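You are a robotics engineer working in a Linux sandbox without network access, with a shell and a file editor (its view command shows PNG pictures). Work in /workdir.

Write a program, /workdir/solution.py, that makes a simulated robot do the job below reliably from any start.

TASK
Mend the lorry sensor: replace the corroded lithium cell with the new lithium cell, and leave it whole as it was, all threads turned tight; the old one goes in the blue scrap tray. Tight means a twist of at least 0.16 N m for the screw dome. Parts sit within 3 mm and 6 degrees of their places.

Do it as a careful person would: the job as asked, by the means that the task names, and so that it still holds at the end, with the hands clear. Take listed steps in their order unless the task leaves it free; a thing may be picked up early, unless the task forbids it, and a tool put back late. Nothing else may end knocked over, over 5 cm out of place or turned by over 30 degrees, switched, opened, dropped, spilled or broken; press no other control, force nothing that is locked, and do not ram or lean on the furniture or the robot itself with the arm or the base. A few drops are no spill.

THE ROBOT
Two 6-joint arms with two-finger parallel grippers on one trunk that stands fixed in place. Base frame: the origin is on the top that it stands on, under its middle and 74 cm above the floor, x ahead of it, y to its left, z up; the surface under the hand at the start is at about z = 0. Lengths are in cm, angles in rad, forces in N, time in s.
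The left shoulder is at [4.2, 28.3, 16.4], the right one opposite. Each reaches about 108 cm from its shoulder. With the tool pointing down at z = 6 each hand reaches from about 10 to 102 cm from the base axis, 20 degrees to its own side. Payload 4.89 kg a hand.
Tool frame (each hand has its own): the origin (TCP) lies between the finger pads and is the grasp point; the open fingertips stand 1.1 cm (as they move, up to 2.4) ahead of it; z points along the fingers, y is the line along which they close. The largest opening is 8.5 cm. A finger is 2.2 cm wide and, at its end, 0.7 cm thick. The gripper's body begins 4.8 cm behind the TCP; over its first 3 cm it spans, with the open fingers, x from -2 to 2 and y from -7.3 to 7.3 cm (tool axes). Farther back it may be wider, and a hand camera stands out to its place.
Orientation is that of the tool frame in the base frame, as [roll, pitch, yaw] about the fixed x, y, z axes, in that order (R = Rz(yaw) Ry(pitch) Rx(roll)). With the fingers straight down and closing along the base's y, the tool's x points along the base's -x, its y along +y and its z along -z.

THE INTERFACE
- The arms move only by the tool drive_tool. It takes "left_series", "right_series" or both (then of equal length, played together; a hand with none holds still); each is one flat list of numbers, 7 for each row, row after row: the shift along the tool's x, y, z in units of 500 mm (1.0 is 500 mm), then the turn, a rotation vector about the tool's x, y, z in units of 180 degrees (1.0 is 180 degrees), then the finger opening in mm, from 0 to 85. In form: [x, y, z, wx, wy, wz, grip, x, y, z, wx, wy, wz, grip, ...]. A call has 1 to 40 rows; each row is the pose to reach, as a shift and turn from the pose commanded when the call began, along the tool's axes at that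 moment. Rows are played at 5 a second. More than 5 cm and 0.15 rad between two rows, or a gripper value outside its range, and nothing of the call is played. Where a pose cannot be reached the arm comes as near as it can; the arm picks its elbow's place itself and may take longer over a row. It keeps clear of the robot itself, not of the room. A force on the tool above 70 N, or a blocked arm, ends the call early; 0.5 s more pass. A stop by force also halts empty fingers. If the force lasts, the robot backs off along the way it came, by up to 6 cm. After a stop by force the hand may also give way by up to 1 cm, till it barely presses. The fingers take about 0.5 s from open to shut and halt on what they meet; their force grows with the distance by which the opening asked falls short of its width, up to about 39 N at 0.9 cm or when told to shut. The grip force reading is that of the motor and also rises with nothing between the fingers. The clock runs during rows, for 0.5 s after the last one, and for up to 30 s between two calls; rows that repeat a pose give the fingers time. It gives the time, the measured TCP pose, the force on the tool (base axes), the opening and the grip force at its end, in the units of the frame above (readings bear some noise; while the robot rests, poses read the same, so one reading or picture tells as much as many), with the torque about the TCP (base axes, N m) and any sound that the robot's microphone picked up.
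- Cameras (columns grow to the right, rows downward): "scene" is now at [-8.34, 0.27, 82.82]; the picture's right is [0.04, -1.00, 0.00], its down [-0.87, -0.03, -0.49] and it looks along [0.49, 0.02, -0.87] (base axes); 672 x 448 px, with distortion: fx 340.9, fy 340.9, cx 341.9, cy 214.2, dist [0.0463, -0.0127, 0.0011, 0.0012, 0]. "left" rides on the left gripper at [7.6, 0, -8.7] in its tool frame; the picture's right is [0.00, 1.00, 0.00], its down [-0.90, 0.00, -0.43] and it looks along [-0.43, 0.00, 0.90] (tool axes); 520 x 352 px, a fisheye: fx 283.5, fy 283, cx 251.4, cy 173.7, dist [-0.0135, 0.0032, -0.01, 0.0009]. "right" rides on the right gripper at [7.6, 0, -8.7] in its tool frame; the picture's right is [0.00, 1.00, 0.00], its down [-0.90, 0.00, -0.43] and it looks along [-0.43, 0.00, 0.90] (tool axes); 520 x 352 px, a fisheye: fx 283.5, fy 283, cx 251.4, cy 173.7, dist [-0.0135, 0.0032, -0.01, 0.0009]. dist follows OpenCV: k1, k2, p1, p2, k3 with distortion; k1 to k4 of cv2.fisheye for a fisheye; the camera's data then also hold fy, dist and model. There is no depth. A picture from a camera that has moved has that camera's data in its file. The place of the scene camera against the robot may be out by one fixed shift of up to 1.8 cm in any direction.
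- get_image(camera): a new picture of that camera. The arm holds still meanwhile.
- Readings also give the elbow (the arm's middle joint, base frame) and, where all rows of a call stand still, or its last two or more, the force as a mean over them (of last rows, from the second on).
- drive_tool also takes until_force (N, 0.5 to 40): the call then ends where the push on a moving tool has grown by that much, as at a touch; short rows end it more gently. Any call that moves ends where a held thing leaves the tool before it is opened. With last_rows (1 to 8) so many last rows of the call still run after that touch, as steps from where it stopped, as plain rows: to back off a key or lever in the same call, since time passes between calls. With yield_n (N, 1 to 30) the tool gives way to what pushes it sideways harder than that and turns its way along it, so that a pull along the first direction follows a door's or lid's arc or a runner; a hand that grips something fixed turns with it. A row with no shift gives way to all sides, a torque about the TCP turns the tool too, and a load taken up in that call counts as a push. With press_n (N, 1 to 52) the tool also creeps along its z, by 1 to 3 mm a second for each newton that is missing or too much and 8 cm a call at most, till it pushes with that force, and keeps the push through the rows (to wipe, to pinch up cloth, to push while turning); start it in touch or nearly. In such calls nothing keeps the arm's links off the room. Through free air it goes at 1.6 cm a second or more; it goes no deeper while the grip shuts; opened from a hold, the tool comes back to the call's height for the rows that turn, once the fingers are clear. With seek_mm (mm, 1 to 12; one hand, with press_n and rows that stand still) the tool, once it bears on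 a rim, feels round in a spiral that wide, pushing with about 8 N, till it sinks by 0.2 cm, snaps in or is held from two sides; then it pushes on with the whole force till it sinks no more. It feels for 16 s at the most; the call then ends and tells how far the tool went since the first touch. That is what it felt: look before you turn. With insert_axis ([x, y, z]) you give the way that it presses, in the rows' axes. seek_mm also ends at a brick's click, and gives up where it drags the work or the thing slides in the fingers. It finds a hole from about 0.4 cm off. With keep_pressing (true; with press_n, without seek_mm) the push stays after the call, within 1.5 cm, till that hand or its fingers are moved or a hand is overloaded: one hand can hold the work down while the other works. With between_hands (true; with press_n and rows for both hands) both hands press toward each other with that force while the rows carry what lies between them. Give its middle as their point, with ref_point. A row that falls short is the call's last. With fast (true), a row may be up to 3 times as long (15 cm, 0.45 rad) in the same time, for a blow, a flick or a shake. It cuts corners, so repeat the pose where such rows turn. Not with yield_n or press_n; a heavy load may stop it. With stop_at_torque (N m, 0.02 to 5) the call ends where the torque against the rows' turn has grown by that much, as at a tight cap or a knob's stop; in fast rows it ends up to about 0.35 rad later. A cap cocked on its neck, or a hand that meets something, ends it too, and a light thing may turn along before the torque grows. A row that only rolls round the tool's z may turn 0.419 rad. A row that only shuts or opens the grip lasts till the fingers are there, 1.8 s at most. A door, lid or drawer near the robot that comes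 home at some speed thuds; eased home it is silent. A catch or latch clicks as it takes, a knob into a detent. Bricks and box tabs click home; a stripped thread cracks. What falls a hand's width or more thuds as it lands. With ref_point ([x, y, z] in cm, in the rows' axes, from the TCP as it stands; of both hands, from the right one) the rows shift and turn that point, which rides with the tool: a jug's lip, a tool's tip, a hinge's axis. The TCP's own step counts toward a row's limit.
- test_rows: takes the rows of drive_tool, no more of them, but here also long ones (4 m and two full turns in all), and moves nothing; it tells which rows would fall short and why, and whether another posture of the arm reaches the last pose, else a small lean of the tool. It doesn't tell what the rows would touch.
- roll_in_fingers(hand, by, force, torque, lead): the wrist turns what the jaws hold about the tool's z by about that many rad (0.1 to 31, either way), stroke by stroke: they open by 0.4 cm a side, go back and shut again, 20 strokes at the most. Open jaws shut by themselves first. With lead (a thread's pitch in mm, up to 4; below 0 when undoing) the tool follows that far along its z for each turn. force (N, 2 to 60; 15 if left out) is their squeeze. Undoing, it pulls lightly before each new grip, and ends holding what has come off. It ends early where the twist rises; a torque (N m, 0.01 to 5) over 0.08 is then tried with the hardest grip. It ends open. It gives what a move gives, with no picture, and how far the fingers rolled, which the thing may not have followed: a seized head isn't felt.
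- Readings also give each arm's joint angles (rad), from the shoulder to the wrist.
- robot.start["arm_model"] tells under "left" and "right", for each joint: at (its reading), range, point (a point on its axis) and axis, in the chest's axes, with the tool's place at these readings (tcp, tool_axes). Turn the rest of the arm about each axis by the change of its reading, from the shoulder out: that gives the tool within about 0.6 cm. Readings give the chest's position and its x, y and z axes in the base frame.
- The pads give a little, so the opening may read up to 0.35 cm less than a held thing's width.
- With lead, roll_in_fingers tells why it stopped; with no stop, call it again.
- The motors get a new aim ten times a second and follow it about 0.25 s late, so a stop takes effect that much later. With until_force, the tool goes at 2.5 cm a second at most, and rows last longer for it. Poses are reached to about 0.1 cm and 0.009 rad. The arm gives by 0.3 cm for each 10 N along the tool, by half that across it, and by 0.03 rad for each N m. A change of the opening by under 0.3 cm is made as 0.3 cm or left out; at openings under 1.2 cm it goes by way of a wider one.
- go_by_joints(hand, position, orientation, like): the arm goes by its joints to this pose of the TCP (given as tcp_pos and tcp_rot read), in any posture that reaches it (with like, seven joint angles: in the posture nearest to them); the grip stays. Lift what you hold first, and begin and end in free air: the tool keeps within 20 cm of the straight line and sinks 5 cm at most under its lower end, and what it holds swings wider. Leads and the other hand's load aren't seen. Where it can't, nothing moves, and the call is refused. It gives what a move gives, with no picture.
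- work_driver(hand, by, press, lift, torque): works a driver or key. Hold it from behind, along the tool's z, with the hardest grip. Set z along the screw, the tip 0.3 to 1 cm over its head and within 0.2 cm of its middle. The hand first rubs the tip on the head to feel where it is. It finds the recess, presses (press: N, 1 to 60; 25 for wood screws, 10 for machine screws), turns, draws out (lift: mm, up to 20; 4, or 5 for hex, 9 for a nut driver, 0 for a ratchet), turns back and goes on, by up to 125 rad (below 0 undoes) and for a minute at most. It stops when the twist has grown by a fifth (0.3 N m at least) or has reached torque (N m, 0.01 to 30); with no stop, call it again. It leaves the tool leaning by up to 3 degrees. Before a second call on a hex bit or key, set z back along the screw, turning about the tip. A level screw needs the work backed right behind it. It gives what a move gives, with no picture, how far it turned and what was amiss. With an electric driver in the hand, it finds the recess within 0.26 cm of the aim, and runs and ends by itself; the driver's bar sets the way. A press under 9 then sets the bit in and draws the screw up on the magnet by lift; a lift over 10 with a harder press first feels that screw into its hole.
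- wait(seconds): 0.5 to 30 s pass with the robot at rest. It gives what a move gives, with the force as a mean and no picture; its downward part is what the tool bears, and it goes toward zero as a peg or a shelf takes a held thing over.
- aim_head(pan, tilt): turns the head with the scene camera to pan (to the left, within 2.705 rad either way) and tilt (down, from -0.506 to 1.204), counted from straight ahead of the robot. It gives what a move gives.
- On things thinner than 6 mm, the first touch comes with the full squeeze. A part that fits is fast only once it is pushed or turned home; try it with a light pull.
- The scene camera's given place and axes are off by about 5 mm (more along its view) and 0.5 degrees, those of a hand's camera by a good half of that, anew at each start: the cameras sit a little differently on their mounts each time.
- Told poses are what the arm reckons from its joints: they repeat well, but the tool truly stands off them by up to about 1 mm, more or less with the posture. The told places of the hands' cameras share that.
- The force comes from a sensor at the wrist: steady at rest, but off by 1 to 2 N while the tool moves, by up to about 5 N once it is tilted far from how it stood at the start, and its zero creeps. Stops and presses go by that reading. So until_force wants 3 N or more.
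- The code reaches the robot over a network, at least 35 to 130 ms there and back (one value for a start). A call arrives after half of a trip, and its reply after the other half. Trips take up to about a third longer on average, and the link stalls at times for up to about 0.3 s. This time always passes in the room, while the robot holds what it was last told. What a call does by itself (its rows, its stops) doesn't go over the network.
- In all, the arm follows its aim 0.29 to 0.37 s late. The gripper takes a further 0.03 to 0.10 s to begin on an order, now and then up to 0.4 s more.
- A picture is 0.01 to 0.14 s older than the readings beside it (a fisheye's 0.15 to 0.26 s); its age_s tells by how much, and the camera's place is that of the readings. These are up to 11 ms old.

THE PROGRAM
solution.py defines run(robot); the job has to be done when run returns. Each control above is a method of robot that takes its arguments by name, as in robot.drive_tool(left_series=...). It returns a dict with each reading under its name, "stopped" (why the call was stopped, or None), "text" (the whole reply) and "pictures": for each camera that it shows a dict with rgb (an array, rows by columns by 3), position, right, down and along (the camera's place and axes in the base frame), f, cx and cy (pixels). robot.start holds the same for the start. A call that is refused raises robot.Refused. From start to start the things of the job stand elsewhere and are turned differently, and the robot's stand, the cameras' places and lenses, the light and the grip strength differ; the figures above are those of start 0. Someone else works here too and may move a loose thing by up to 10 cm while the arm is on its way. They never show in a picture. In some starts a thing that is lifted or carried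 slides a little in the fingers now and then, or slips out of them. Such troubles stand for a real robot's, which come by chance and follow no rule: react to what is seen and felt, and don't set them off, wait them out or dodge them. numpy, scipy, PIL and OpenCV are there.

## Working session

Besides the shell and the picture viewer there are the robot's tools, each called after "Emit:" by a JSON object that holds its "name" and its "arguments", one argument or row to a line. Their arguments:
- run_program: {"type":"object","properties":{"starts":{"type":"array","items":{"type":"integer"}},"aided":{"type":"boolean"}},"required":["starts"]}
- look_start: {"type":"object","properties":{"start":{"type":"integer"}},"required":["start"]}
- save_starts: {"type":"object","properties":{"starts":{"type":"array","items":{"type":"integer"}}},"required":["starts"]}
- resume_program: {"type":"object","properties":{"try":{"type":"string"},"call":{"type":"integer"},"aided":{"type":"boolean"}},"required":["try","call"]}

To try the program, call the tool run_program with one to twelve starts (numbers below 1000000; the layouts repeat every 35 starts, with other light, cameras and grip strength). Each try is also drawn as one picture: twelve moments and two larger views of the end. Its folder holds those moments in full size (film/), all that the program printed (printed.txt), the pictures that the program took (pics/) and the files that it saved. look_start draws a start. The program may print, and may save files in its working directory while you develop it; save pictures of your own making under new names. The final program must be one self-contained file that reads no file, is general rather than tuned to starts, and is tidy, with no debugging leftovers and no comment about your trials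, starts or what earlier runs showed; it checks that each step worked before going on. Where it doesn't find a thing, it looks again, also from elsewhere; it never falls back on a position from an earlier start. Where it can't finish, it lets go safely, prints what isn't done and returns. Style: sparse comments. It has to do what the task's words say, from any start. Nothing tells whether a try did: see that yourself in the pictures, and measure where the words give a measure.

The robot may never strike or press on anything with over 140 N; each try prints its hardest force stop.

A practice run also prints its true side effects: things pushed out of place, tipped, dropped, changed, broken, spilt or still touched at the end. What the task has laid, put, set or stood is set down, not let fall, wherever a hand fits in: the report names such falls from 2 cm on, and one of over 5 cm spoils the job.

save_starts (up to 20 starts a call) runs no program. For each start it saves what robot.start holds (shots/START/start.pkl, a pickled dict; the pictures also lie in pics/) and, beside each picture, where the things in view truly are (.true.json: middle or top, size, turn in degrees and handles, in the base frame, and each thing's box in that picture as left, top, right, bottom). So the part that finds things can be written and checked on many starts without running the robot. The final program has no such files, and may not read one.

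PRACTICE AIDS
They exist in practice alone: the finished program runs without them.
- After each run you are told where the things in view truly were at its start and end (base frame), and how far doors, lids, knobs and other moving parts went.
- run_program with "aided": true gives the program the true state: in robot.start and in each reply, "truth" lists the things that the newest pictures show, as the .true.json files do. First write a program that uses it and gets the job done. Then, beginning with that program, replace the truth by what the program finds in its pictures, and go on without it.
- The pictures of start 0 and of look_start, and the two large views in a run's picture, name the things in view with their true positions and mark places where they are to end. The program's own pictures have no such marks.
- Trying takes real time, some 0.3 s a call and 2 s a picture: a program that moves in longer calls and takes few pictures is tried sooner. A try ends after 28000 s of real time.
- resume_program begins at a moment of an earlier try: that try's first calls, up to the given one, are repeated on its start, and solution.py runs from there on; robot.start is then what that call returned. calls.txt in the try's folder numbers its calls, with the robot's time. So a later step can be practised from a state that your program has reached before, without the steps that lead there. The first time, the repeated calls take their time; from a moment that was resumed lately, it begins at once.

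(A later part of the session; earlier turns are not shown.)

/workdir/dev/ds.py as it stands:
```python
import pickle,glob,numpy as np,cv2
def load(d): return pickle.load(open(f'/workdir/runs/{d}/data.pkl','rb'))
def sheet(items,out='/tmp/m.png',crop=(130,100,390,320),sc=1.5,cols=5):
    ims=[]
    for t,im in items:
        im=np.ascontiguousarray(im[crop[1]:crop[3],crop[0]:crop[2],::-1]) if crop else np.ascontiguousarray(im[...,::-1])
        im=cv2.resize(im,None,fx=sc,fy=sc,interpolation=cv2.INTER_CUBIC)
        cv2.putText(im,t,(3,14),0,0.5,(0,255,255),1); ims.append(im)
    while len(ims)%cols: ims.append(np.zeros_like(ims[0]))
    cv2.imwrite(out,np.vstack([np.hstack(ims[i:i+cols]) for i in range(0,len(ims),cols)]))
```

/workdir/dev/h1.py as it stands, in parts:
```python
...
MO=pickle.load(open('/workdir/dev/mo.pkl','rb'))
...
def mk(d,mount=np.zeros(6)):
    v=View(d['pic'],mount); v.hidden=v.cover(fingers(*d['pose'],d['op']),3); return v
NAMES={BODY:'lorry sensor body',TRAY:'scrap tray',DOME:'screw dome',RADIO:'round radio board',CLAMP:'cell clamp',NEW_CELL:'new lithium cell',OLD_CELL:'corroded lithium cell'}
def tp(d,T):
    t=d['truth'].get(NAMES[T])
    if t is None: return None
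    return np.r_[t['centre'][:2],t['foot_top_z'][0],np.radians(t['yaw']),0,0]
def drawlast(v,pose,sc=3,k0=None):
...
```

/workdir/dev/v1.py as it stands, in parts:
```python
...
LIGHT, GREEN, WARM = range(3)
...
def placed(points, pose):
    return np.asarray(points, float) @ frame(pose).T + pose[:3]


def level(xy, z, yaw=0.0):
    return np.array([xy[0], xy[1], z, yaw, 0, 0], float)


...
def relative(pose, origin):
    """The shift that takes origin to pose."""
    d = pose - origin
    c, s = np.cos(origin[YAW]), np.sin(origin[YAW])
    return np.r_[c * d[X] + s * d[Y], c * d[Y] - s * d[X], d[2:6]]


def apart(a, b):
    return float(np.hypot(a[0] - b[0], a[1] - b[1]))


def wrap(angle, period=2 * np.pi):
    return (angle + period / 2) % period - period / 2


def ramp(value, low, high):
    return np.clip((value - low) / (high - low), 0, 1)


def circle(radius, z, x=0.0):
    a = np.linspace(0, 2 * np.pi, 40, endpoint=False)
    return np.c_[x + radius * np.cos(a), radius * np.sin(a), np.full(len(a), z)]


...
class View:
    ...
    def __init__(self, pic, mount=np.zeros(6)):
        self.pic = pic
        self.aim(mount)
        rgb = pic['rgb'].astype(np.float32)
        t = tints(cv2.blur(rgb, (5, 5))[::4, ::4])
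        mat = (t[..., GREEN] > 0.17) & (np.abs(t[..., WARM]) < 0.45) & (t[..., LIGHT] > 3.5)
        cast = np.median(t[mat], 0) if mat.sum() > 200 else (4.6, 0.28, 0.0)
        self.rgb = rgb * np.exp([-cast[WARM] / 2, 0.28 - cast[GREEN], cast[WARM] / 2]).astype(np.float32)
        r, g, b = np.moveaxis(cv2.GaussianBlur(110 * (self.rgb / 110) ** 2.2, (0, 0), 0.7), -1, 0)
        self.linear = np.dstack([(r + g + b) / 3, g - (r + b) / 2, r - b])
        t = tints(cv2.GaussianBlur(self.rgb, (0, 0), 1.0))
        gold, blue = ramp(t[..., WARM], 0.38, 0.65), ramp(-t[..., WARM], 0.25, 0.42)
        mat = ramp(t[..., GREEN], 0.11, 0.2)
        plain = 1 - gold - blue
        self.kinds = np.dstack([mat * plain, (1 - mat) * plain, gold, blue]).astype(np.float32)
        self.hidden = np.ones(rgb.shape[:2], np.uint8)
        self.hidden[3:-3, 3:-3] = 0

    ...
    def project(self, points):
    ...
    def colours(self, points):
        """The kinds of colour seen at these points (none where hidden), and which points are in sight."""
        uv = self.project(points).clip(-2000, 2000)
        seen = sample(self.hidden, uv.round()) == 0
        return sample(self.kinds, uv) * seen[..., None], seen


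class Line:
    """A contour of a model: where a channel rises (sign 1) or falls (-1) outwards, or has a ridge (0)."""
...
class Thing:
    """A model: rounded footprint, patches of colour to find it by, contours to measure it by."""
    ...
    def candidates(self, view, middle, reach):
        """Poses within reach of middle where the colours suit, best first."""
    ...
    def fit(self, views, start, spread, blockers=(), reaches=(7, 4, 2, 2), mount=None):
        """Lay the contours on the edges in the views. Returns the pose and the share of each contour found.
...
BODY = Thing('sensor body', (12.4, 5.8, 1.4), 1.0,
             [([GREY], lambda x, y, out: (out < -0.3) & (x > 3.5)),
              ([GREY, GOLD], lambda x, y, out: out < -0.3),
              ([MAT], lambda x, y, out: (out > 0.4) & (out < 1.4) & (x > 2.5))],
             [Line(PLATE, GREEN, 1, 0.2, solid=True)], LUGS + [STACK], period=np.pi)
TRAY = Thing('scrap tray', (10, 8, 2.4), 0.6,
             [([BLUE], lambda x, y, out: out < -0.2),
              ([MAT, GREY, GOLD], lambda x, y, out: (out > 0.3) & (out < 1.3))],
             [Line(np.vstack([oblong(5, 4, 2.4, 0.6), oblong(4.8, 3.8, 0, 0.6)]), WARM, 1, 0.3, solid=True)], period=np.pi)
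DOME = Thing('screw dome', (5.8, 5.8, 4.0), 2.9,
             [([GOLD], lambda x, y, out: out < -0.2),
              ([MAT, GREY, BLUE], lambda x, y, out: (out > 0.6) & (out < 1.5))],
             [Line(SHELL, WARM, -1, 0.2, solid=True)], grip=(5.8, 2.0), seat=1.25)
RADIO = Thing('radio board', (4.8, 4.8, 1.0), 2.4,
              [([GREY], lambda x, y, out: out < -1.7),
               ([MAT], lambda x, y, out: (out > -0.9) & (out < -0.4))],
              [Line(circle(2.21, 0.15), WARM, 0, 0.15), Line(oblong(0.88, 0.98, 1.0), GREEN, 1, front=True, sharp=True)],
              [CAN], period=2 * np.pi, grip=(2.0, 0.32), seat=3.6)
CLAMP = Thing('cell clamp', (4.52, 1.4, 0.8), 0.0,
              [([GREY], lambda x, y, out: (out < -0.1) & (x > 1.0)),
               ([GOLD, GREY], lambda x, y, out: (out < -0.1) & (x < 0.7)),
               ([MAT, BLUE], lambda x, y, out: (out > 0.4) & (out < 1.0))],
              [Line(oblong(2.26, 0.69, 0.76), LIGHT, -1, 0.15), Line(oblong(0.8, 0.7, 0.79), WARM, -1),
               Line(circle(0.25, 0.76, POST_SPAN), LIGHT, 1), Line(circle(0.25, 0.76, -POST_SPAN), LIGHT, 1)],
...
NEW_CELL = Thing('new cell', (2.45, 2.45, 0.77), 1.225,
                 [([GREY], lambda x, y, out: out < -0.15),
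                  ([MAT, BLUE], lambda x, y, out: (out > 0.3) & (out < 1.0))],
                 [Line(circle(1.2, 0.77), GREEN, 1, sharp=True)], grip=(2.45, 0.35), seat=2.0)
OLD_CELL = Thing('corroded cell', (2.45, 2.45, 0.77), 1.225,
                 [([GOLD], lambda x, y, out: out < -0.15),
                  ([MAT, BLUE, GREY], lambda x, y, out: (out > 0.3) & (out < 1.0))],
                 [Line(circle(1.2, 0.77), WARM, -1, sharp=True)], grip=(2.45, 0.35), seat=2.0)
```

View /tmp/m.png

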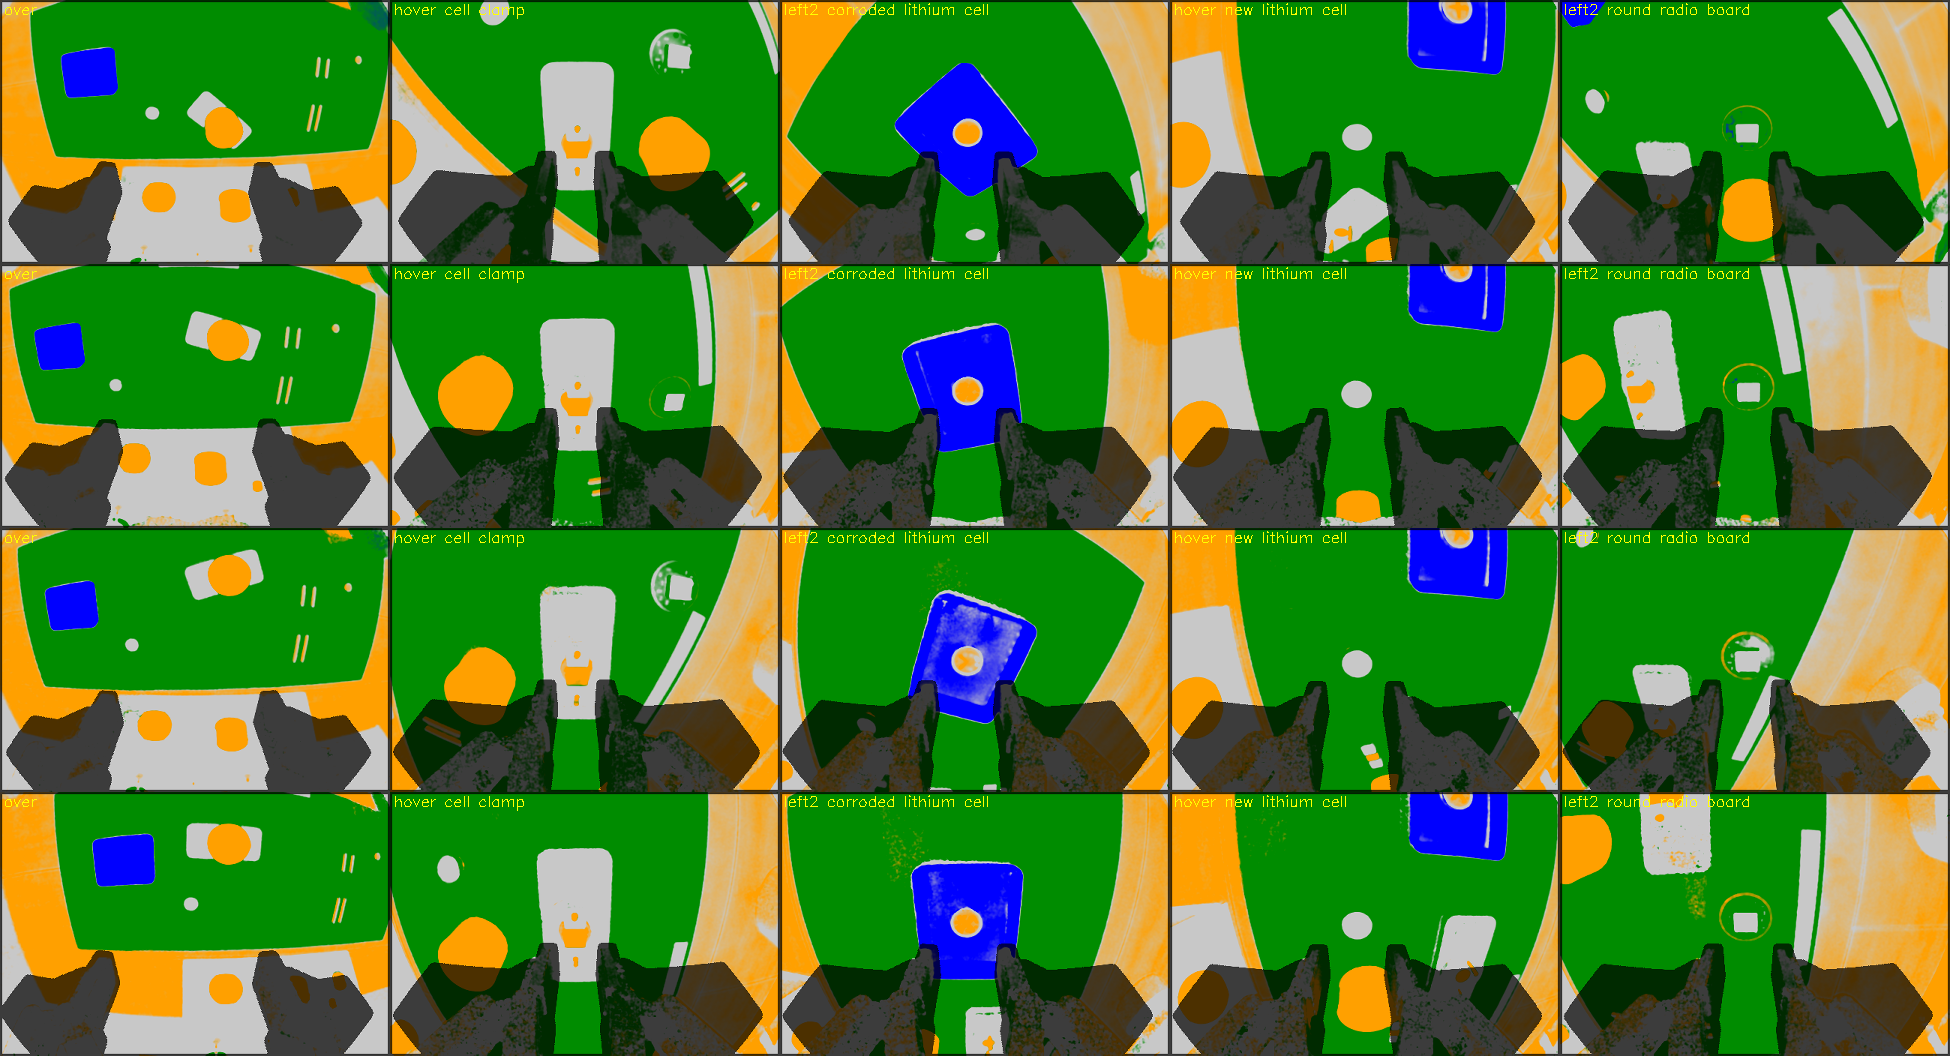

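```bash
cd /workdir/dev; python3 - <<'E'
s=open('v1.py').read()
s=s.replace("""        gold, blue = ramp(t[..., WARM], 0.38, 0.65), ramp(-t[..., WARM], 0.25, 0.42)
        mat = ramp(t[..., GREEN], 0.11, 0.2)
        plain = 1 - gold - blue
        self.kinds = np.dstack([mat * plain, (1 - mat) * plain, gold, blue]).astype(np.float32)
""","""        gold = ramp(t[..., WARM], 0.38, 0.65)
        mat = ramp(t[..., GREEN], 0.11, 0.2) * (1 - gold)
        blue = ramp(-t[..., WARM], 0.1, 0.3) * (1 - mat)
        self.kinds = np.dstack([mat, 1 - mat - gold - blue, gold, blue]).astype(np.float32)
""")
open('v1.py','w').write(s)
E
cat > t2.py <<'E'
from h1 import *
import time
def spot(T,v,middle,reach):
    out=[]
    for sc,p in T.candidates(v,middle,reach):
        starts=[p+[0,0,0,a,0,0] for a in (np.arange(0,np.pi,np.pi/6) if T is RADIO else [0])]
        best=max((T.fit([v],s,[1,1,0,.3,0,0]) for s in starts),key=lambda r:r[1].mean())
        out.append((sc,)+best)
    return out
R=[]
for s in range(1,9):
    D=load(f'014_start{s}')
    for i,d in enumerate(D):
        if d['tag'].split()[0] not in('over','hover','left2','body','end'): continue
        v=mk(d,MO[s]); b=tp(d,BODY)
        for T in NAMES:
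            if s>4 and i%2: continue
            t=tp(d,T); z=t[2] if t is not None else 1.1
            on=t is not None and b is not None and apart(t,b)<1 and T not in(BODY,DOME)
            if on: z=1.1
            c=v.eye+v.axes[:,2]*(v.eye[2]-1)
            t0=time.time(); o=spot(T,v,level(c,z),35 if d['tag']=='over' else 14)
            vis=t is not None and not on and apart(t,c)<(33 if d['tag']=='over' else 13) and v.colours(placed(T.solid,t))[1].mean()>.7
            R.append((s,i,d['tag'],T.name,vis,t,o,time.time()-t0))
pickle.dump(R,open('/tmp/R.pkl','wb'))
E
time python3 t2.py; cat > t3.py <<'E'
from h1 import *
R=pickle.load(open('/tmp/R.pkl','rb'))
for T in NAMES:
    tr=[];fa=[];miss=[]
    for s,i,tag,n,vis,t,o,dt in R:
        if n!=T.name: continue
        hit=[x for x in o if t is not None and apart(x[1],t)<.8]
        if vis:
            if hit: tr.append((hit[0][0],hit[0][2].mean(),hit[0][2].min(),apart(hit[0][1],t),abs(wrap(hit[0][1][3]-t[3],np.pi))*57 if T.period else 0,s,i))
            else: miss.append((s,i,tag))
        fa+=[(x[0],x[2].mean(),x[2].min(),s,i) for x in o if t is None or apart(x[1],t)>=.8]
    tr=np.array(tr); fa=np.array(fa).reshape(-1,5)
    print(T.name,len(tr),'miss',miss,'t %.2f'%np.mean([r[-1] for r in R if r[3]==T.name]))
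    print('  true pct 0,5,50,95,100\n',np.percentile(tr[:,:5],[0,5,50,95,100],axis=0).T)
    print('  worst true',tr[np.argsort(tr[:,1])[:4]][:,[0,1,2,3,5,6]].round(2).tolist())
    print('  false',len(fa),fa[np.argsort(-fa[:,1]*fa[:,0])[:5]].round(2).tolist())
E
python3 t3.py
```

```text
sensor body 46 miss [] t 0.12
  true pct 0,5,50,95,100
 [[0.46 0.48 0.68 0.88 0.94]
 [0.33 0.56 0.93 0.99 1.  ]
 [0.33 0.56 0.93 0.99 1.  ]
 [0.03 0.06 0.13 0.24 0.47]
 [0.   0.02 0.21 0.55 0.61]]
  worst true [[0.67, 0.33, 0.33, 0.18, 6.0, 74.0], [0.46, 0.48, 0.48, 0.25, 3.0, 13.0], [0.47, 0.52, 0.52, 0.29, 3.0, 74.0], [0.66, 0.65, 0.65, 0.47, 7.0, 74.0]]
  false 260 [[0.41, 0.78, 0.78, 5.0, 64.0], [0.38, 0.68, 0.68, 5.0, 0.0], [0.33, 0.68, 0.68, 4.0, 0.0], [0.33, 0.68, 0.68, 8.0, 44.0], [0.38, 0.59, 0.59, 4.0, 0.0]]
scrap tray 13 miss [] t 0.08
  true pct 0,5,50,95,100
 [[0.85 0.86 0.89 0.97 0.99]
 [0.   0.14 0.69 0.93 0.94]
 [0.   0.14 0.69 0.93 0.94]
 [0.03 0.04 0.12 0.43 0.44]
 [0.   0.1  0.24 0.91 1.05]]
  worst true [[0.87, 0.0, 0.0, 0.05, 5.0, 42.0], [0.88, 0.23, 0.23, 0.08, 6.0, 42.0], [0.88, 0.27, 0.27, 0.1, 1.0, 42.0], [0.87, 0.28, 0.28, 0.11, 4.0, 42.0]]
  false 424 [[0.74, 0.56, 0.56, 6.0, 44.0], [0.76, 0.55, 0.55, 1.0, 44.0], [0.75, 0.31, 0.31, 5.0, 44.0], [0.74, 0.31, 0.31, 8.0, 44.0], [0.66, 0.33, 0.33, 7.0, 84.0]]
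screw dome 69 miss [(3, 15, 'hover round radio board'), (3, 24, 'hover cell clamp'), (4, 14, 'body'), (4, 15, 'hover round radio board'), (4, 43, 'body empty'), (4, 53, 'left2 new lithium cell'), (4, 63, 'left2 cell clamp'), (8, 24, 'hover cell clamp')] t 0.03
  true pct 0,5,50,95,100
 [[0.61 0.66 0.86 1.04 1.05]
 [0.1  0.18 0.78 0.9  0.99]
 [0.1  0.18 0.78 0.9  0.99]
 [0.02 0.03 0.16 0.66 0.74]
 [0.   0.   0.   0.   0.  ]]
  worst true [[0.84, 0.1, 0.1, 0.66, 8.0, 14.0], [0.81, 0.15, 0.15, 0.73, 4.0, 24.0], [0.83, 0.17, 0.17, 0.65, 6.0, 84.0], [0.83, 0.18, 0.18, 0.47, 2.0, 84.0]]
  false 372 [[0.77, 0.41, 0.41, 3.0, 0.0], [0.67, 0.47, 0.47, 5.0, 0.0], [0.76, 0.41, 0.41, 3.0, 0.0], [0.77, 0.4, 0.4, 4.0, 0.0], [0.66, 0.46, 0.46, 1.0, 0.0]]
radio board 32 miss [] t 0.35
  true pct 0,5,50,95,100
 [[0.71 0.72 0.98 1.   1.  ]
 [0.86 0.9  0.96 0.99 1.  ]
 [0.78 0.82 0.93 0.98 1.  ]
 [0.01 0.02 0.08 0.28 0.31]
 [0.01 0.07 0.5  1.16 1.83]]
  worst true [[0.71, 0.86, 0.78, 0.22, 2.0, 64.0], [0.85, 0.88, 0.82, 0.05, 6.0, 24.0], [0.88, 0.91, 0.82, 0.14, 1.0, 24.0], [0.97, 0.92, 0.84, 0.01, 3.0, 23.0]]
  false 401 [[0.94, 0.45, 0.15, 7.0, 74.0], [0.71, 0.54, 0.32, 3.0, 74.0], [0.76, 0.5, 0.32, 3.0, 13.0], [0.92, 0.37, 0.03, 1.0, 15.0], [1.0, 0.33, 0.0, 3.0, 0.0]]
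cell clamp 18 miss [(2, 32, 'left2 cell clamp'), (2, 54, 'hover cell clamp')] t 0.27
  true pct 0,5,50,95,100
 [[0.94 0.95 0.97 1.   1.  ]
 [0.82 0.83 0.88 0.97 0.99]
 [0.43 0.45 0.7  0.94 0.98]
 [0.02 0.04 0.11 0.25 0.26]
 [0.01 0.02 0.16 0.44 0.49]]
  worst true [[0.96, 0.82, 0.43, 0.08, 3.0, 43.0], [0.96, 0.83, 0.47, 0.06, 3.0, 53.0], [0.99, 0.83, 0.57, 0.09, 5.0, 54.0], [0.98, 0.83, 0.53, 0.12, 4.0, 54.0]]
  false 418 [[0.67, 0.48, 0.2, 5.0, 32.0], [0.72, 0.44, 0.2, 4.0, 42.0], [0.69, 0.44, 0.07, 5.0, 54.0], [0.65, 0.47, 0.13, 6.0, 14.0], [0.63, 0.45, 0.0, 7.0, 64.0]]
new cell 22 miss [] t 0.05
  true pct 0,5,50,95,100
 [[0.58 0.93 1.   1.   1.  ]
 [0.84 0.88 0.93 0.99 0.99]
 [0.84 0.88 0.93 0.99 0.99]
 [0.03 0.06 0.15 0.24 0.24]
 [0.   0.   0.   0.   0.  ]]
  worst true [[1.0, 0.84, 0.84, 0.21, 2.0, 44.0], [1.0, 0.88, 0.88, 0.15, 6.0, 44.0], [0.58, 0.88, 0.88, 0.1, 8.0, 32.0], [1.0, 0.89, 0.89, 0.18, 4.0, 44.0]]
  false 414 [[0.9, 0.44, 0.44, 8.0, 14.0], [0.92, 0.43, 0.43, 1.0, 15.0], [0.71, 0.55, 0.55, 3.0, 13.0], [0.92, 0.43, 0.43, 4.0, 13.0], [0.91, 0.43, 0.43, 4.0, 73.0]]
corroded cell 9 miss [(2, 42, 'left2 corroded lithium cell')] t 0.05
  true pct 0,5,50,95,100
 [[0.52 0.62 0.89 0.95 0.96]
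 [0.88 0.88 0.91 0.96 0.97]
 [0.88 0.88 0.91 0.96 0.97]
 [0.04 0.05 0.1  0.17 0.18]
 [0.   0.   0.   0.   0.  ]]
  worst true [[0.89, 0.88, 0.88, 0.15, 4.0, 42.0], [0.86, 0.88, 0.88, 0.15, 7.0, 42.0], [0.52, 0.88, 0.88, 0.1, 6.0, 42.0], [0.77, 0.89, 0.89, 0.18, 2.0, 44.0]]
  false 427 [[0.63, 0.81, 0.81, 5.0, 0.0], [0.74, 0.65, 0.65, 3.0, 0.0], [0.89, 0.53, 0.53, 4.0, 33.0], [0.82, 0.58, 0.58, 2.0, 0.0], [0.72, 0.64, 0.64, 2.0, 0.0]]
real	1m49.229s
user	1m48.027s
sys	0m0.338s
```

```bash
cd /workdir/dev; cat > /tmp/a.py <<'E'
import sys; sys.path.insert(0,'/workdir/dev')
from h1 import *
it=[]
for s,i,T in ((3,15,DOME),(4,14,DOME),(8,14,DOME),(6,84,DOME),(2,54,CLAMP),(2,42,OLD_CELL),(5,42,TRAY),(6,74,BODY),(5,64,BODY)):
    d=load(f'014_start{s}')[i]; v=mk(d,MO[s]); t=tp(d,T)
    c=T.candidates(v,t,3); print(T.name,[(round(float(a),2),(b-t)[:2]) for a,b in c])
    p,q=T.fit([v],c[0][1] if c else t,[1,1,0,.3,0,0]); print('   ',p-t,q)
    im=drawlast(v,p); u=(v.project(t[:3]+[0,0,T.height/2])*3).astype(int); im=cv2.copyMakeBorder(im,400,400,400,400,0)
    it.append((f'{s} {i}',im[u[1]+400-260:u[1]+400+260,u[0]+400-300:u[0]+400+300]))
sheet(it,crop=None,sc=1,cols=3)
E
python3 /tmp/a.py
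```

```text
screw dome [(0.81, array([1.2, 0.6])), (0.64, array([-1.5, -0.6])), (0.45, array([-0.9,  2.7])), (0.34, array([ 0.9, -2.4]))]
    [ 0.36  0.37  0.   -0.86  0.    0.  ] [0.38]
screw dome [(0.81, array([-0.9,  1.2])), (0.64, array([ 0.9, -1.2])), (0.43, array([1.8, 2.4])), (0.33, array([-2.1, -1.5]))]
    [-0.39  0.68  0.   -0.98  0.    0.  ] [0.13]
screw dome [(0.83, array([-0.9,  0.9])), (0.63, array([ 1.8, -0.3])), (0.35, array([-0.6, -2.1]))]
    [-0.39  0.56  0.   -1.12  0.    0.  ] [0.1]
screw dome [(0.82, array([ 0.6, -0.9])), (0.5, array([-1.5,  1.2])), (0.35, array([1.8, 1.8])), (0.34, array([-2.1, -2.1]))]
    [ 0.56 -0.96  0.   -0.14  0.    0.  ] [0.08]
cell clamp [(0.43, array([ 0.45, -0.45]))]
    [ 0.57 -0.63  0.    3.14  0.    0.  ] [0.68 0.52 0.   0.4 ]
corroded cell []
    [ 0.11 -0.07  0.    0.    0.    0.  ] [0.85]
scrap tray [(0.87, array([0. , 0.3]))]
    [-0.04  0.01  0.    3.11  0.    0.  ] [0.28]
sensor body [(0.67, array([0. , 0.3]))]
    [0.15 0.1  0.   3.13 0.   0.  ] [0.33]
sensor body [(0.54, array([-0.3,  0. ]))]
    [0.07 0.05 0.   3.15 0.   0.  ] [0.62]
```

View /tmp/m.png

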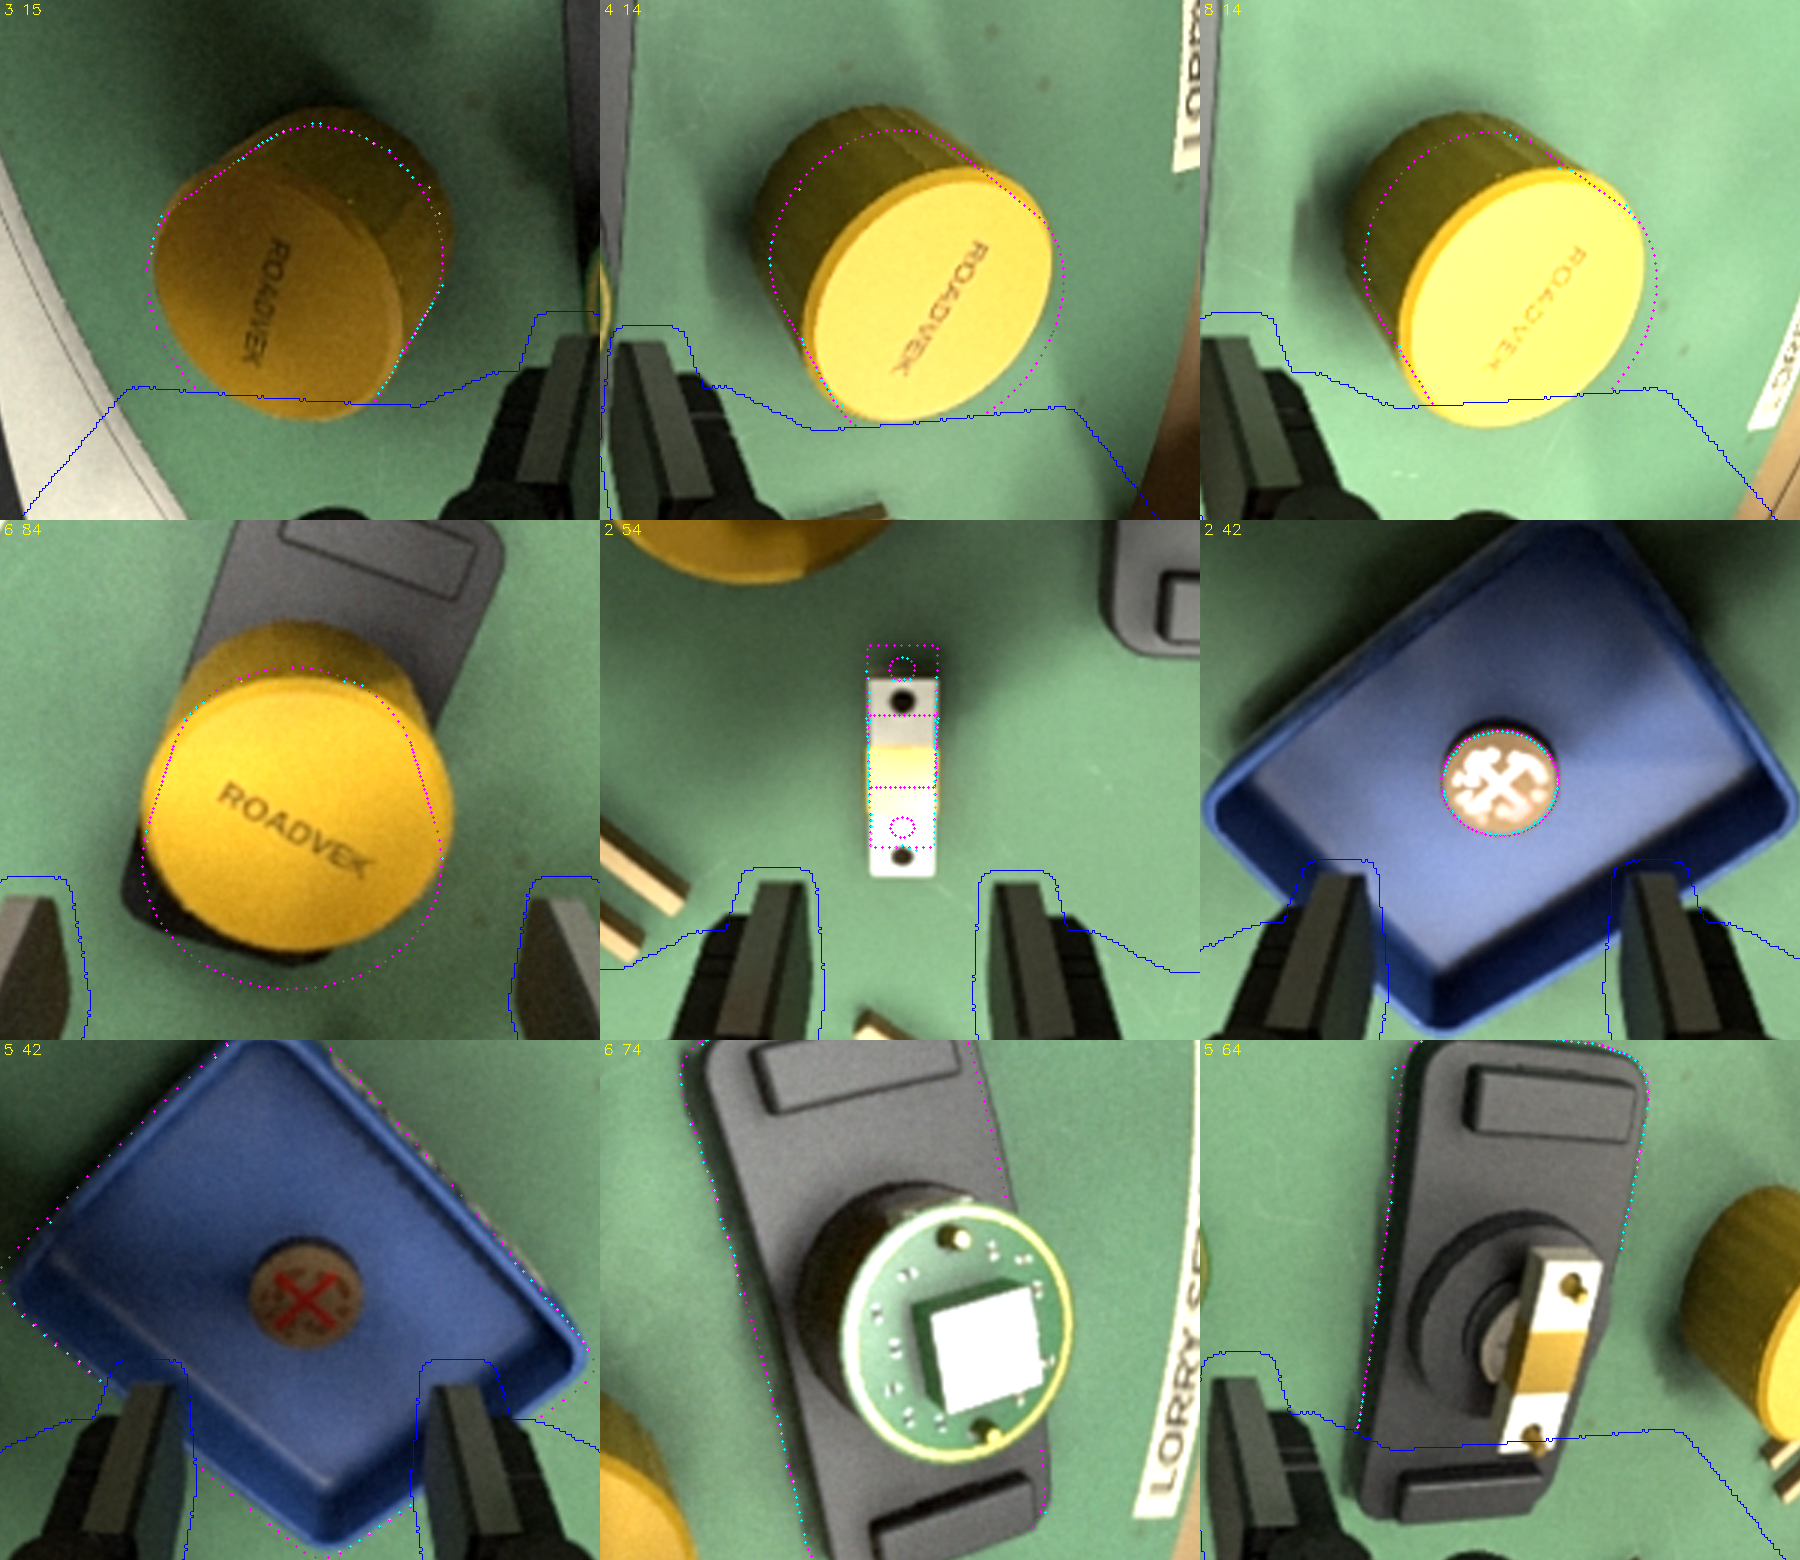

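```bash
cd /workdir/dev; python3 - <<'E'
s=open('v1.py').read()
s=s.replace("""        self.rgb = rgb * np.exp([-cast[WARM] / 2, 0.28 - cast[GREEN], cast[WARM] / 2]).astype(np.float32)
""","""        balance = np.array([-cast[WARM] / 2, 0.28 - cast[GREEN], cast[WARM] / 2], np.float32)
        self.rgb = rgb * np.exp(balance * ramp(rgb.min(2, keepdims=True), 245, 205))
""")
open('v1.py','w').write(s)
E
cat > t4.py <<'E'
from h1 import *
PAD=Thing('pad',(1.6,1.6,0),.8,[],[Line(circle(.8,0),WARM,-1)])
def get(D,t,k=0): return [d for d in D if d['tag']==t][k]
for s in range(1,9):
    D=load(f'014_start{s}'); out=[]
    for tag,T,k in (('body',RADIO,0),('near round radio board',RADIO,0),('hover cell clamp',CLAMP,0),('near cell clamp',CLAMP,0),('hover corroded lithium cell',OLD_CELL,0),('body empty',PAD,0),('left2 new lithium cell',NEW_CELL,0),('left2 cell clamp',CLAMP,1),('left2 round radio board',RADIO,1)):
        try: d=get(D,tag,k)
        except IndexError: continue
        v=mk(d,MO[s]); t=tp(d,BODY); t[3]=np.arctan2(-d['pose'][1][0,1],d['pose'][1][1,1])
        b,q=BODY.fit([v],t,[1,1,0,.3,0,0]); bias=Thing.last[1][12]
        if tag=='body': b0=b
        p,r=T.fit([v],b+[0,0,T.seat or 2.0,0,0,0],[1,1,0,.3,0,0])
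        e=relative(p,b); e0=relative(b,b0)
        out.append(f"  {tag:28s} body {e0[0]*10:5.1f} {e0[1]*10:5.1f} {e0[3]*57:5.1f} q{q[0]:.2f} b{bias:5.2f} | part-body {e[0]*10:5.1f} {e[1]*10:5.1f} {e[3]*57:5.1f} {r}")
    print(s); print('\n'.join(out))
E
python3 t4.py
```

```text
1
  body                         body   0.0   0.0   0.0 q1.00 b-0.12 | part-body  -0.9   0.1  -0.3 [0.99 0.95]
  near round radio board       body  -0.2  -0.3  -0.1 q0.99 b-0.04 | part-body  -0.8   0.1  -0.0 [0.99 0.99]
  hover cell clamp             body   0.1   0.1  -0.4 q1.00 b-0.05 | part-body  -0.7   0.3  -0.4 [0.86 0.35 0.93 0.73]
  near cell clamp              body   0.1  -0.1  -0.3 q0.99 b-0.05 | part-body  -1.0   0.2  -0.5 [0.87 0.38 0.73 0.73]
  hover corroded lithium cell  body   0.2  -0.1  -0.2 q0.99 b-0.06 | part-body  -0.9   0.2   0.0 [0.92]
  body empty                   body  -0.2  -0.1  -0.3 q0.99 b-0.13 | part-body  -0.7   0.0   0.0 [0.8]
  left2 new lithium cell       body   0.2   0.2  -0.3 q0.98 b-0.07 | part-body  -1.2  -0.1   0.0 [0.44]
  left2 cell clamp             body  -0.1   0.4  -0.4 q0.96 b-0.06 | part-body  -1.3   0.5  -0.3 [0.81 0.37 0.8  0.73]
  left2 round radio board      body   0.3   0.5  -0.4 q0.99 b-0.05 | part-body  -0.4   0.2   0.0 [0.99 0.99]
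2
  body                         body   0.0  -0.0   0.0 q0.83 b 0.10 | part-body  -0.2   0.0   0.8 [0.99 0.46]
  near round radio board       body   0.2   0.2   0.0 q0.86 b 0.06 | part-body  -0.6  -0.0   0.5 [0.96 0.7 ]
  hover cell clamp             body  -0.0   0.2   0.0 q0.85 b 0.10 | part-body  -0.3  -0.1   0.1 [0.94 0.65 0.93 0.53]
  near cell clamp              body   0.9   0.4   0.1 q0.81 b 0.01 | part-body  -1.3  -0.1  -0.0 [0.91 0.92 0.73 0.6 ]
  hover corroded lithium cell  body   0.6   0.4   0.2 q0.79 b 0.04 | part-body  -0.9  -0.1   0.0 [0.8]
  body empty                   body   0.3   0.1   0.0 q0.88 b-0.04 | part-body   0.0  -0.2   0.0 [0.46]
  left2 new lithium cell       body   0.1   0.1   0.1 q0.81 b-0.03 | part-body  -0.3  -0.0   0.0 [0.92]
  left2 cell clamp             body   0.2   0.2   0.1 q0.81 b 0.07 | part-body  -0.6   0.3  -0.3 [0.67 0.92 0.73 0.27]
  left2 round radio board      body   0.3   0.6  -0.1 q0.89 b-0.05 | part-body  -1.2   0.3  -0.8 [0.96 0.78]
3
  body                         body   0.0   0.0   0.0 q0.98 b 0.07 | part-body  -0.5  -0.3  -0.3 [0.99 0.92]
  near round radio board       body  -0.1   0.3  -0.1 q0.96 b 0.06 | part-body  -0.6  -0.2   0.4 [0.96 0.92]
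  hover cell clamp             body   0.1  -0.0  -0.1 q0.93 b 0.08 | part-body  -0.7   0.7  -0.0 [0.94 0.5  0.73 0.67]
  near cell clamp              body  -0.0   0.2  -0.0 q0.89 b 0.06 | part-body  -0.7   0.6   0.0 [0.87 0.38 0.8  0.6 ]
  hover corroded lithium cell  body   0.1   0.9  -0.1 q0.97 b 0.10 | part-body  -0.6  -0.2   0.0 [0.95]
  body empty                   body   0.5   1.0  -0.1 q0.97 b 0.13 | part-body  -0.5   0.1   0.0 [0.92]
  left2 new lithium cell       body   0.1   1.2  -0.1 q0.93 b 0.10 | part-body  -0.7   0.3   0.0 [0.49]
  left2 cell clamp             body  -0.1   1.4  -0.1 q0.98 b 0.12 | part-body  -0.1   0.2   0.1 [0.86 0.7  0.73 0.33]
  left2 round radio board      body   0.3   0.8  -0.3 q0.99 b-0.03 | part-body  -0.2  -0.6   0.8 [0.93 0.84]
4
  body                         body   0.0   0.0   0.0 q0.97 b 0.15 | part-body  -0.6   0.2   0.5 [1.   0.88]
  near round radio board       body  -0.1   0.4   0.0 q0.99 b 0.04 | part-body  -0.5   0.2   0.3 [0.97 0.92]
  hover cell clamp             body  -0.1   0.0   0.1 q1.00 b 0.05 | part-body  -0.5   0.1  -0.1 [0.92 0.63 0.8  0.47]
  near cell clamp              body  -0.1   0.3   0.0 q1.00 b 0.12 | part-body  -0.5   0.2  -0.1 [0.91 0.55 0.67 0.73]
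  hover corroded lithium cell  body   0.1   0.2   0.2 q0.97 b 0.10 | part-body  -0.7   0.2   0.0 [0.95]
  body empty                   body  -0.3   0.0   0.1 q0.98 b 0.11 | part-body  -0.6   0.0   0.0 [0.82]
  left2 new lithium cell       body  -0.3  -0.0   0.0 q0.99 b 0.09 | part-body  -0.9  -0.2   0.0 [0.68]
  left2 cell clamp             body  -0.2   0.1   0.1 q0.98 b 0.06 | part-body  -0.6  -0.3   0.2 [0.83 0.4  0.8  0.53]
  left2 round radio board      body  -0.2  -0.1   0.2 q0.96 b 0.08 | part-body  -0.8   0.4   0.2 [0.96 0.97]
5
  body                         body   0.0   0.0   0.0 q0.96 b-0.13 | part-body  -0.7  -0.2  -0.4 [0.97 0.93]
  near round radio board       body   0.0  -0.3  -0.1 q0.97 b-0.14 | part-body  -0.8  -0.2   1.5 [0.97 0.88]
  hover cell clamp             body   0.2  -0.3  -0.2 q0.99 b-0.08 | part-body  -0.9  -0.1  -0.1 [0.92 0.7  0.67 0.67]
  near cell clamp              body   0.1  -0.2  -0.2 q1.00 b-0.21 | part-body  -0.7  -0.1   0.0 [0.87 0.38 0.8  0.67]
  hover corroded lithium cell  body   0.1  -0.3  -0.3 q0.97 b-0.12 | part-body  -0.9  -0.1   0.0 [0.91]
  body empty                   body   0.3  -0.6  -0.3 q0.96 b-0.08 | part-body  -0.6  -0.0   0.0 [0.86]
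  left2 new lithium cell       body  -0.4  -0.6  -0.3 q0.98 b-0.11 | part-body  -1.3  -0.6   0.0 [0.51]
  left2 cell clamp             body   0.0  -0.8  -0.3 q0.98 b 0.04 | part-body  -1.0   0.5  -0.1 [0.88 0.48 0.8  0.6 ]
  left2 round radio board      body  -0.5  -0.7  -0.3 q1.00 b-0.11 | part-body  -0.8   0.6  -0.3 [0.97 0.95]
6
  body                         body   0.0  -0.0   0.0 q0.82 b-0.16 | part-body  -0.8  -0.0   0.8 [1.   0.78]
  near round radio board       body   0.3   0.1   0.1 q0.84 b-0.07 | part-body  -0.7   0.0  -0.0 [0.99 0.77]
  hover cell clamp             body   0.4   0.1  -0.1 q0.89 b-0.02 | part-body  -0.6   0.6  -0.1 [0.95 0.9  0.67 0.53]
  near cell clamp              body   0.2   0.4  -0.1 q0.81 b-0.16 | part-body  -0.7   0.6   0.4 [0.92 0.8  0.73 0.53]
  hover corroded lithium cell  body   0.4   0.4   0.1 q0.87 b-0.13 | part-body  -1.0   0.1   0.0 [0.83]
  body empty                   body   0.6   0.6   0.0 q0.85 b-0.12 | part-body  -0.7  -0.0   0.0 [0.84]
  left2 new lithium cell       body  -0.0   0.8   0.1 q0.89 b-0.16 | part-body   0.4  -0.1   0.0 [0.16]
  left2 cell clamp             body  -0.1   0.9   0.1 q0.89 b-0.07 | part-body  -1.3  -0.2   0.1 [0.74 0.92 0.73 0.53]
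  left2 round radio board      body  -0.3   0.9   0.1 q0.80 b-0.18 | part-body  -0.5  -0.5   0.4 [0.99 0.91]
7
  body                         body   0.0   0.0   0.0 q0.93 b-0.03 | part-body  -0.9   0.1   0.1 [0.97 0.91]
  near round radio board       body  -0.0   0.0   0.0 q0.92 b-0.04 | part-body  -0.8   0.1   0.4 [0.97 0.86]
  hover cell clamp             body  -0.0   0.1   0.2 q0.99 b 0.09 | part-body  -0.7   0.0  -0.6 [0.95 0.82 0.67 0.67]
  near cell clamp              body   0.1   0.2   0.2 q0.93 b 0.05 | part-body  -0.7  -0.0  -0.2 [0.95 0.88 0.73 0.6 ]
  hover corroded lithium cell  body  -0.2   0.3   0.1 q0.99 b 0.05 | part-body  -0.7  -0.1   0.0 [0.79]
  body empty                   body  -0.1   0.5  -0.0 q0.99 b 0.03 | part-body  -0.5   0.0   0.0 [0.9]
  left2 new lithium cell       body  -0.2   0.4   0.1 q0.96 b-0.03 | part-body   1.4   0.1   0.0 [0.13]
  left2 cell clamp             body  -0.3   0.4   0.1 q0.97 b 0.02 | part-body   1.2   0.2   0.7 [0.13 0.   0.47 0.47]
  left2 round radio board      body   0.1   0.6   0.2 q0.96 b 0.01 | part-body  -3.9   0.4   9.5 [0.34 0.23]
8
  body                         body   0.0  -0.0   0.0 q0.96 b 0.10 | part-body  -0.3   0.2  -0.4 [0.93 0.89]
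  near round radio board       body   0.0   0.2   0.1 q0.95 b 0.08 | part-body  -0.3   0.1   0.5 [0.97 0.96]
  hover cell clamp             body   0.2   0.2   0.1 q0.97 b 0.13 | part-body  -0.2  -0.3  -0.4 [0.99 0.6  0.8  0.53]
  near cell clamp              body   0.0   0.5   0.2 q0.98 b 0.11 | part-body  -0.4  -0.4  -0.0 [0.96 0.8  0.67 0.67]
  hover corroded lithium cell  body  -0.1   0.3  -0.0 q0.98 b 0.08 | part-body  -0.4   0.2   0.0 [0.84]
  body empty                   body   0.1   0.3  -0.2 q0.98 b 0.10 | part-body  -0.6   0.2   0.0 [0.86]
  left2 new lithium cell       body   0.2   0.2  -0.2 q0.96 b 0.13 | part-body  -0.8  -0.5   0.0 [0.21]
  left2 cell clamp             body   0.4   0.4   0.2 q0.96 b 0.14 | part-body  -0.8  -0.2   0.1 [0.85 0.63 0.73 0.73]
  left2 round radio board      body   0.3   0.5   0.1 q0.95 b 0.12 | part-body  -1.1  -0.5  -0.1 [1.   0.91]
```

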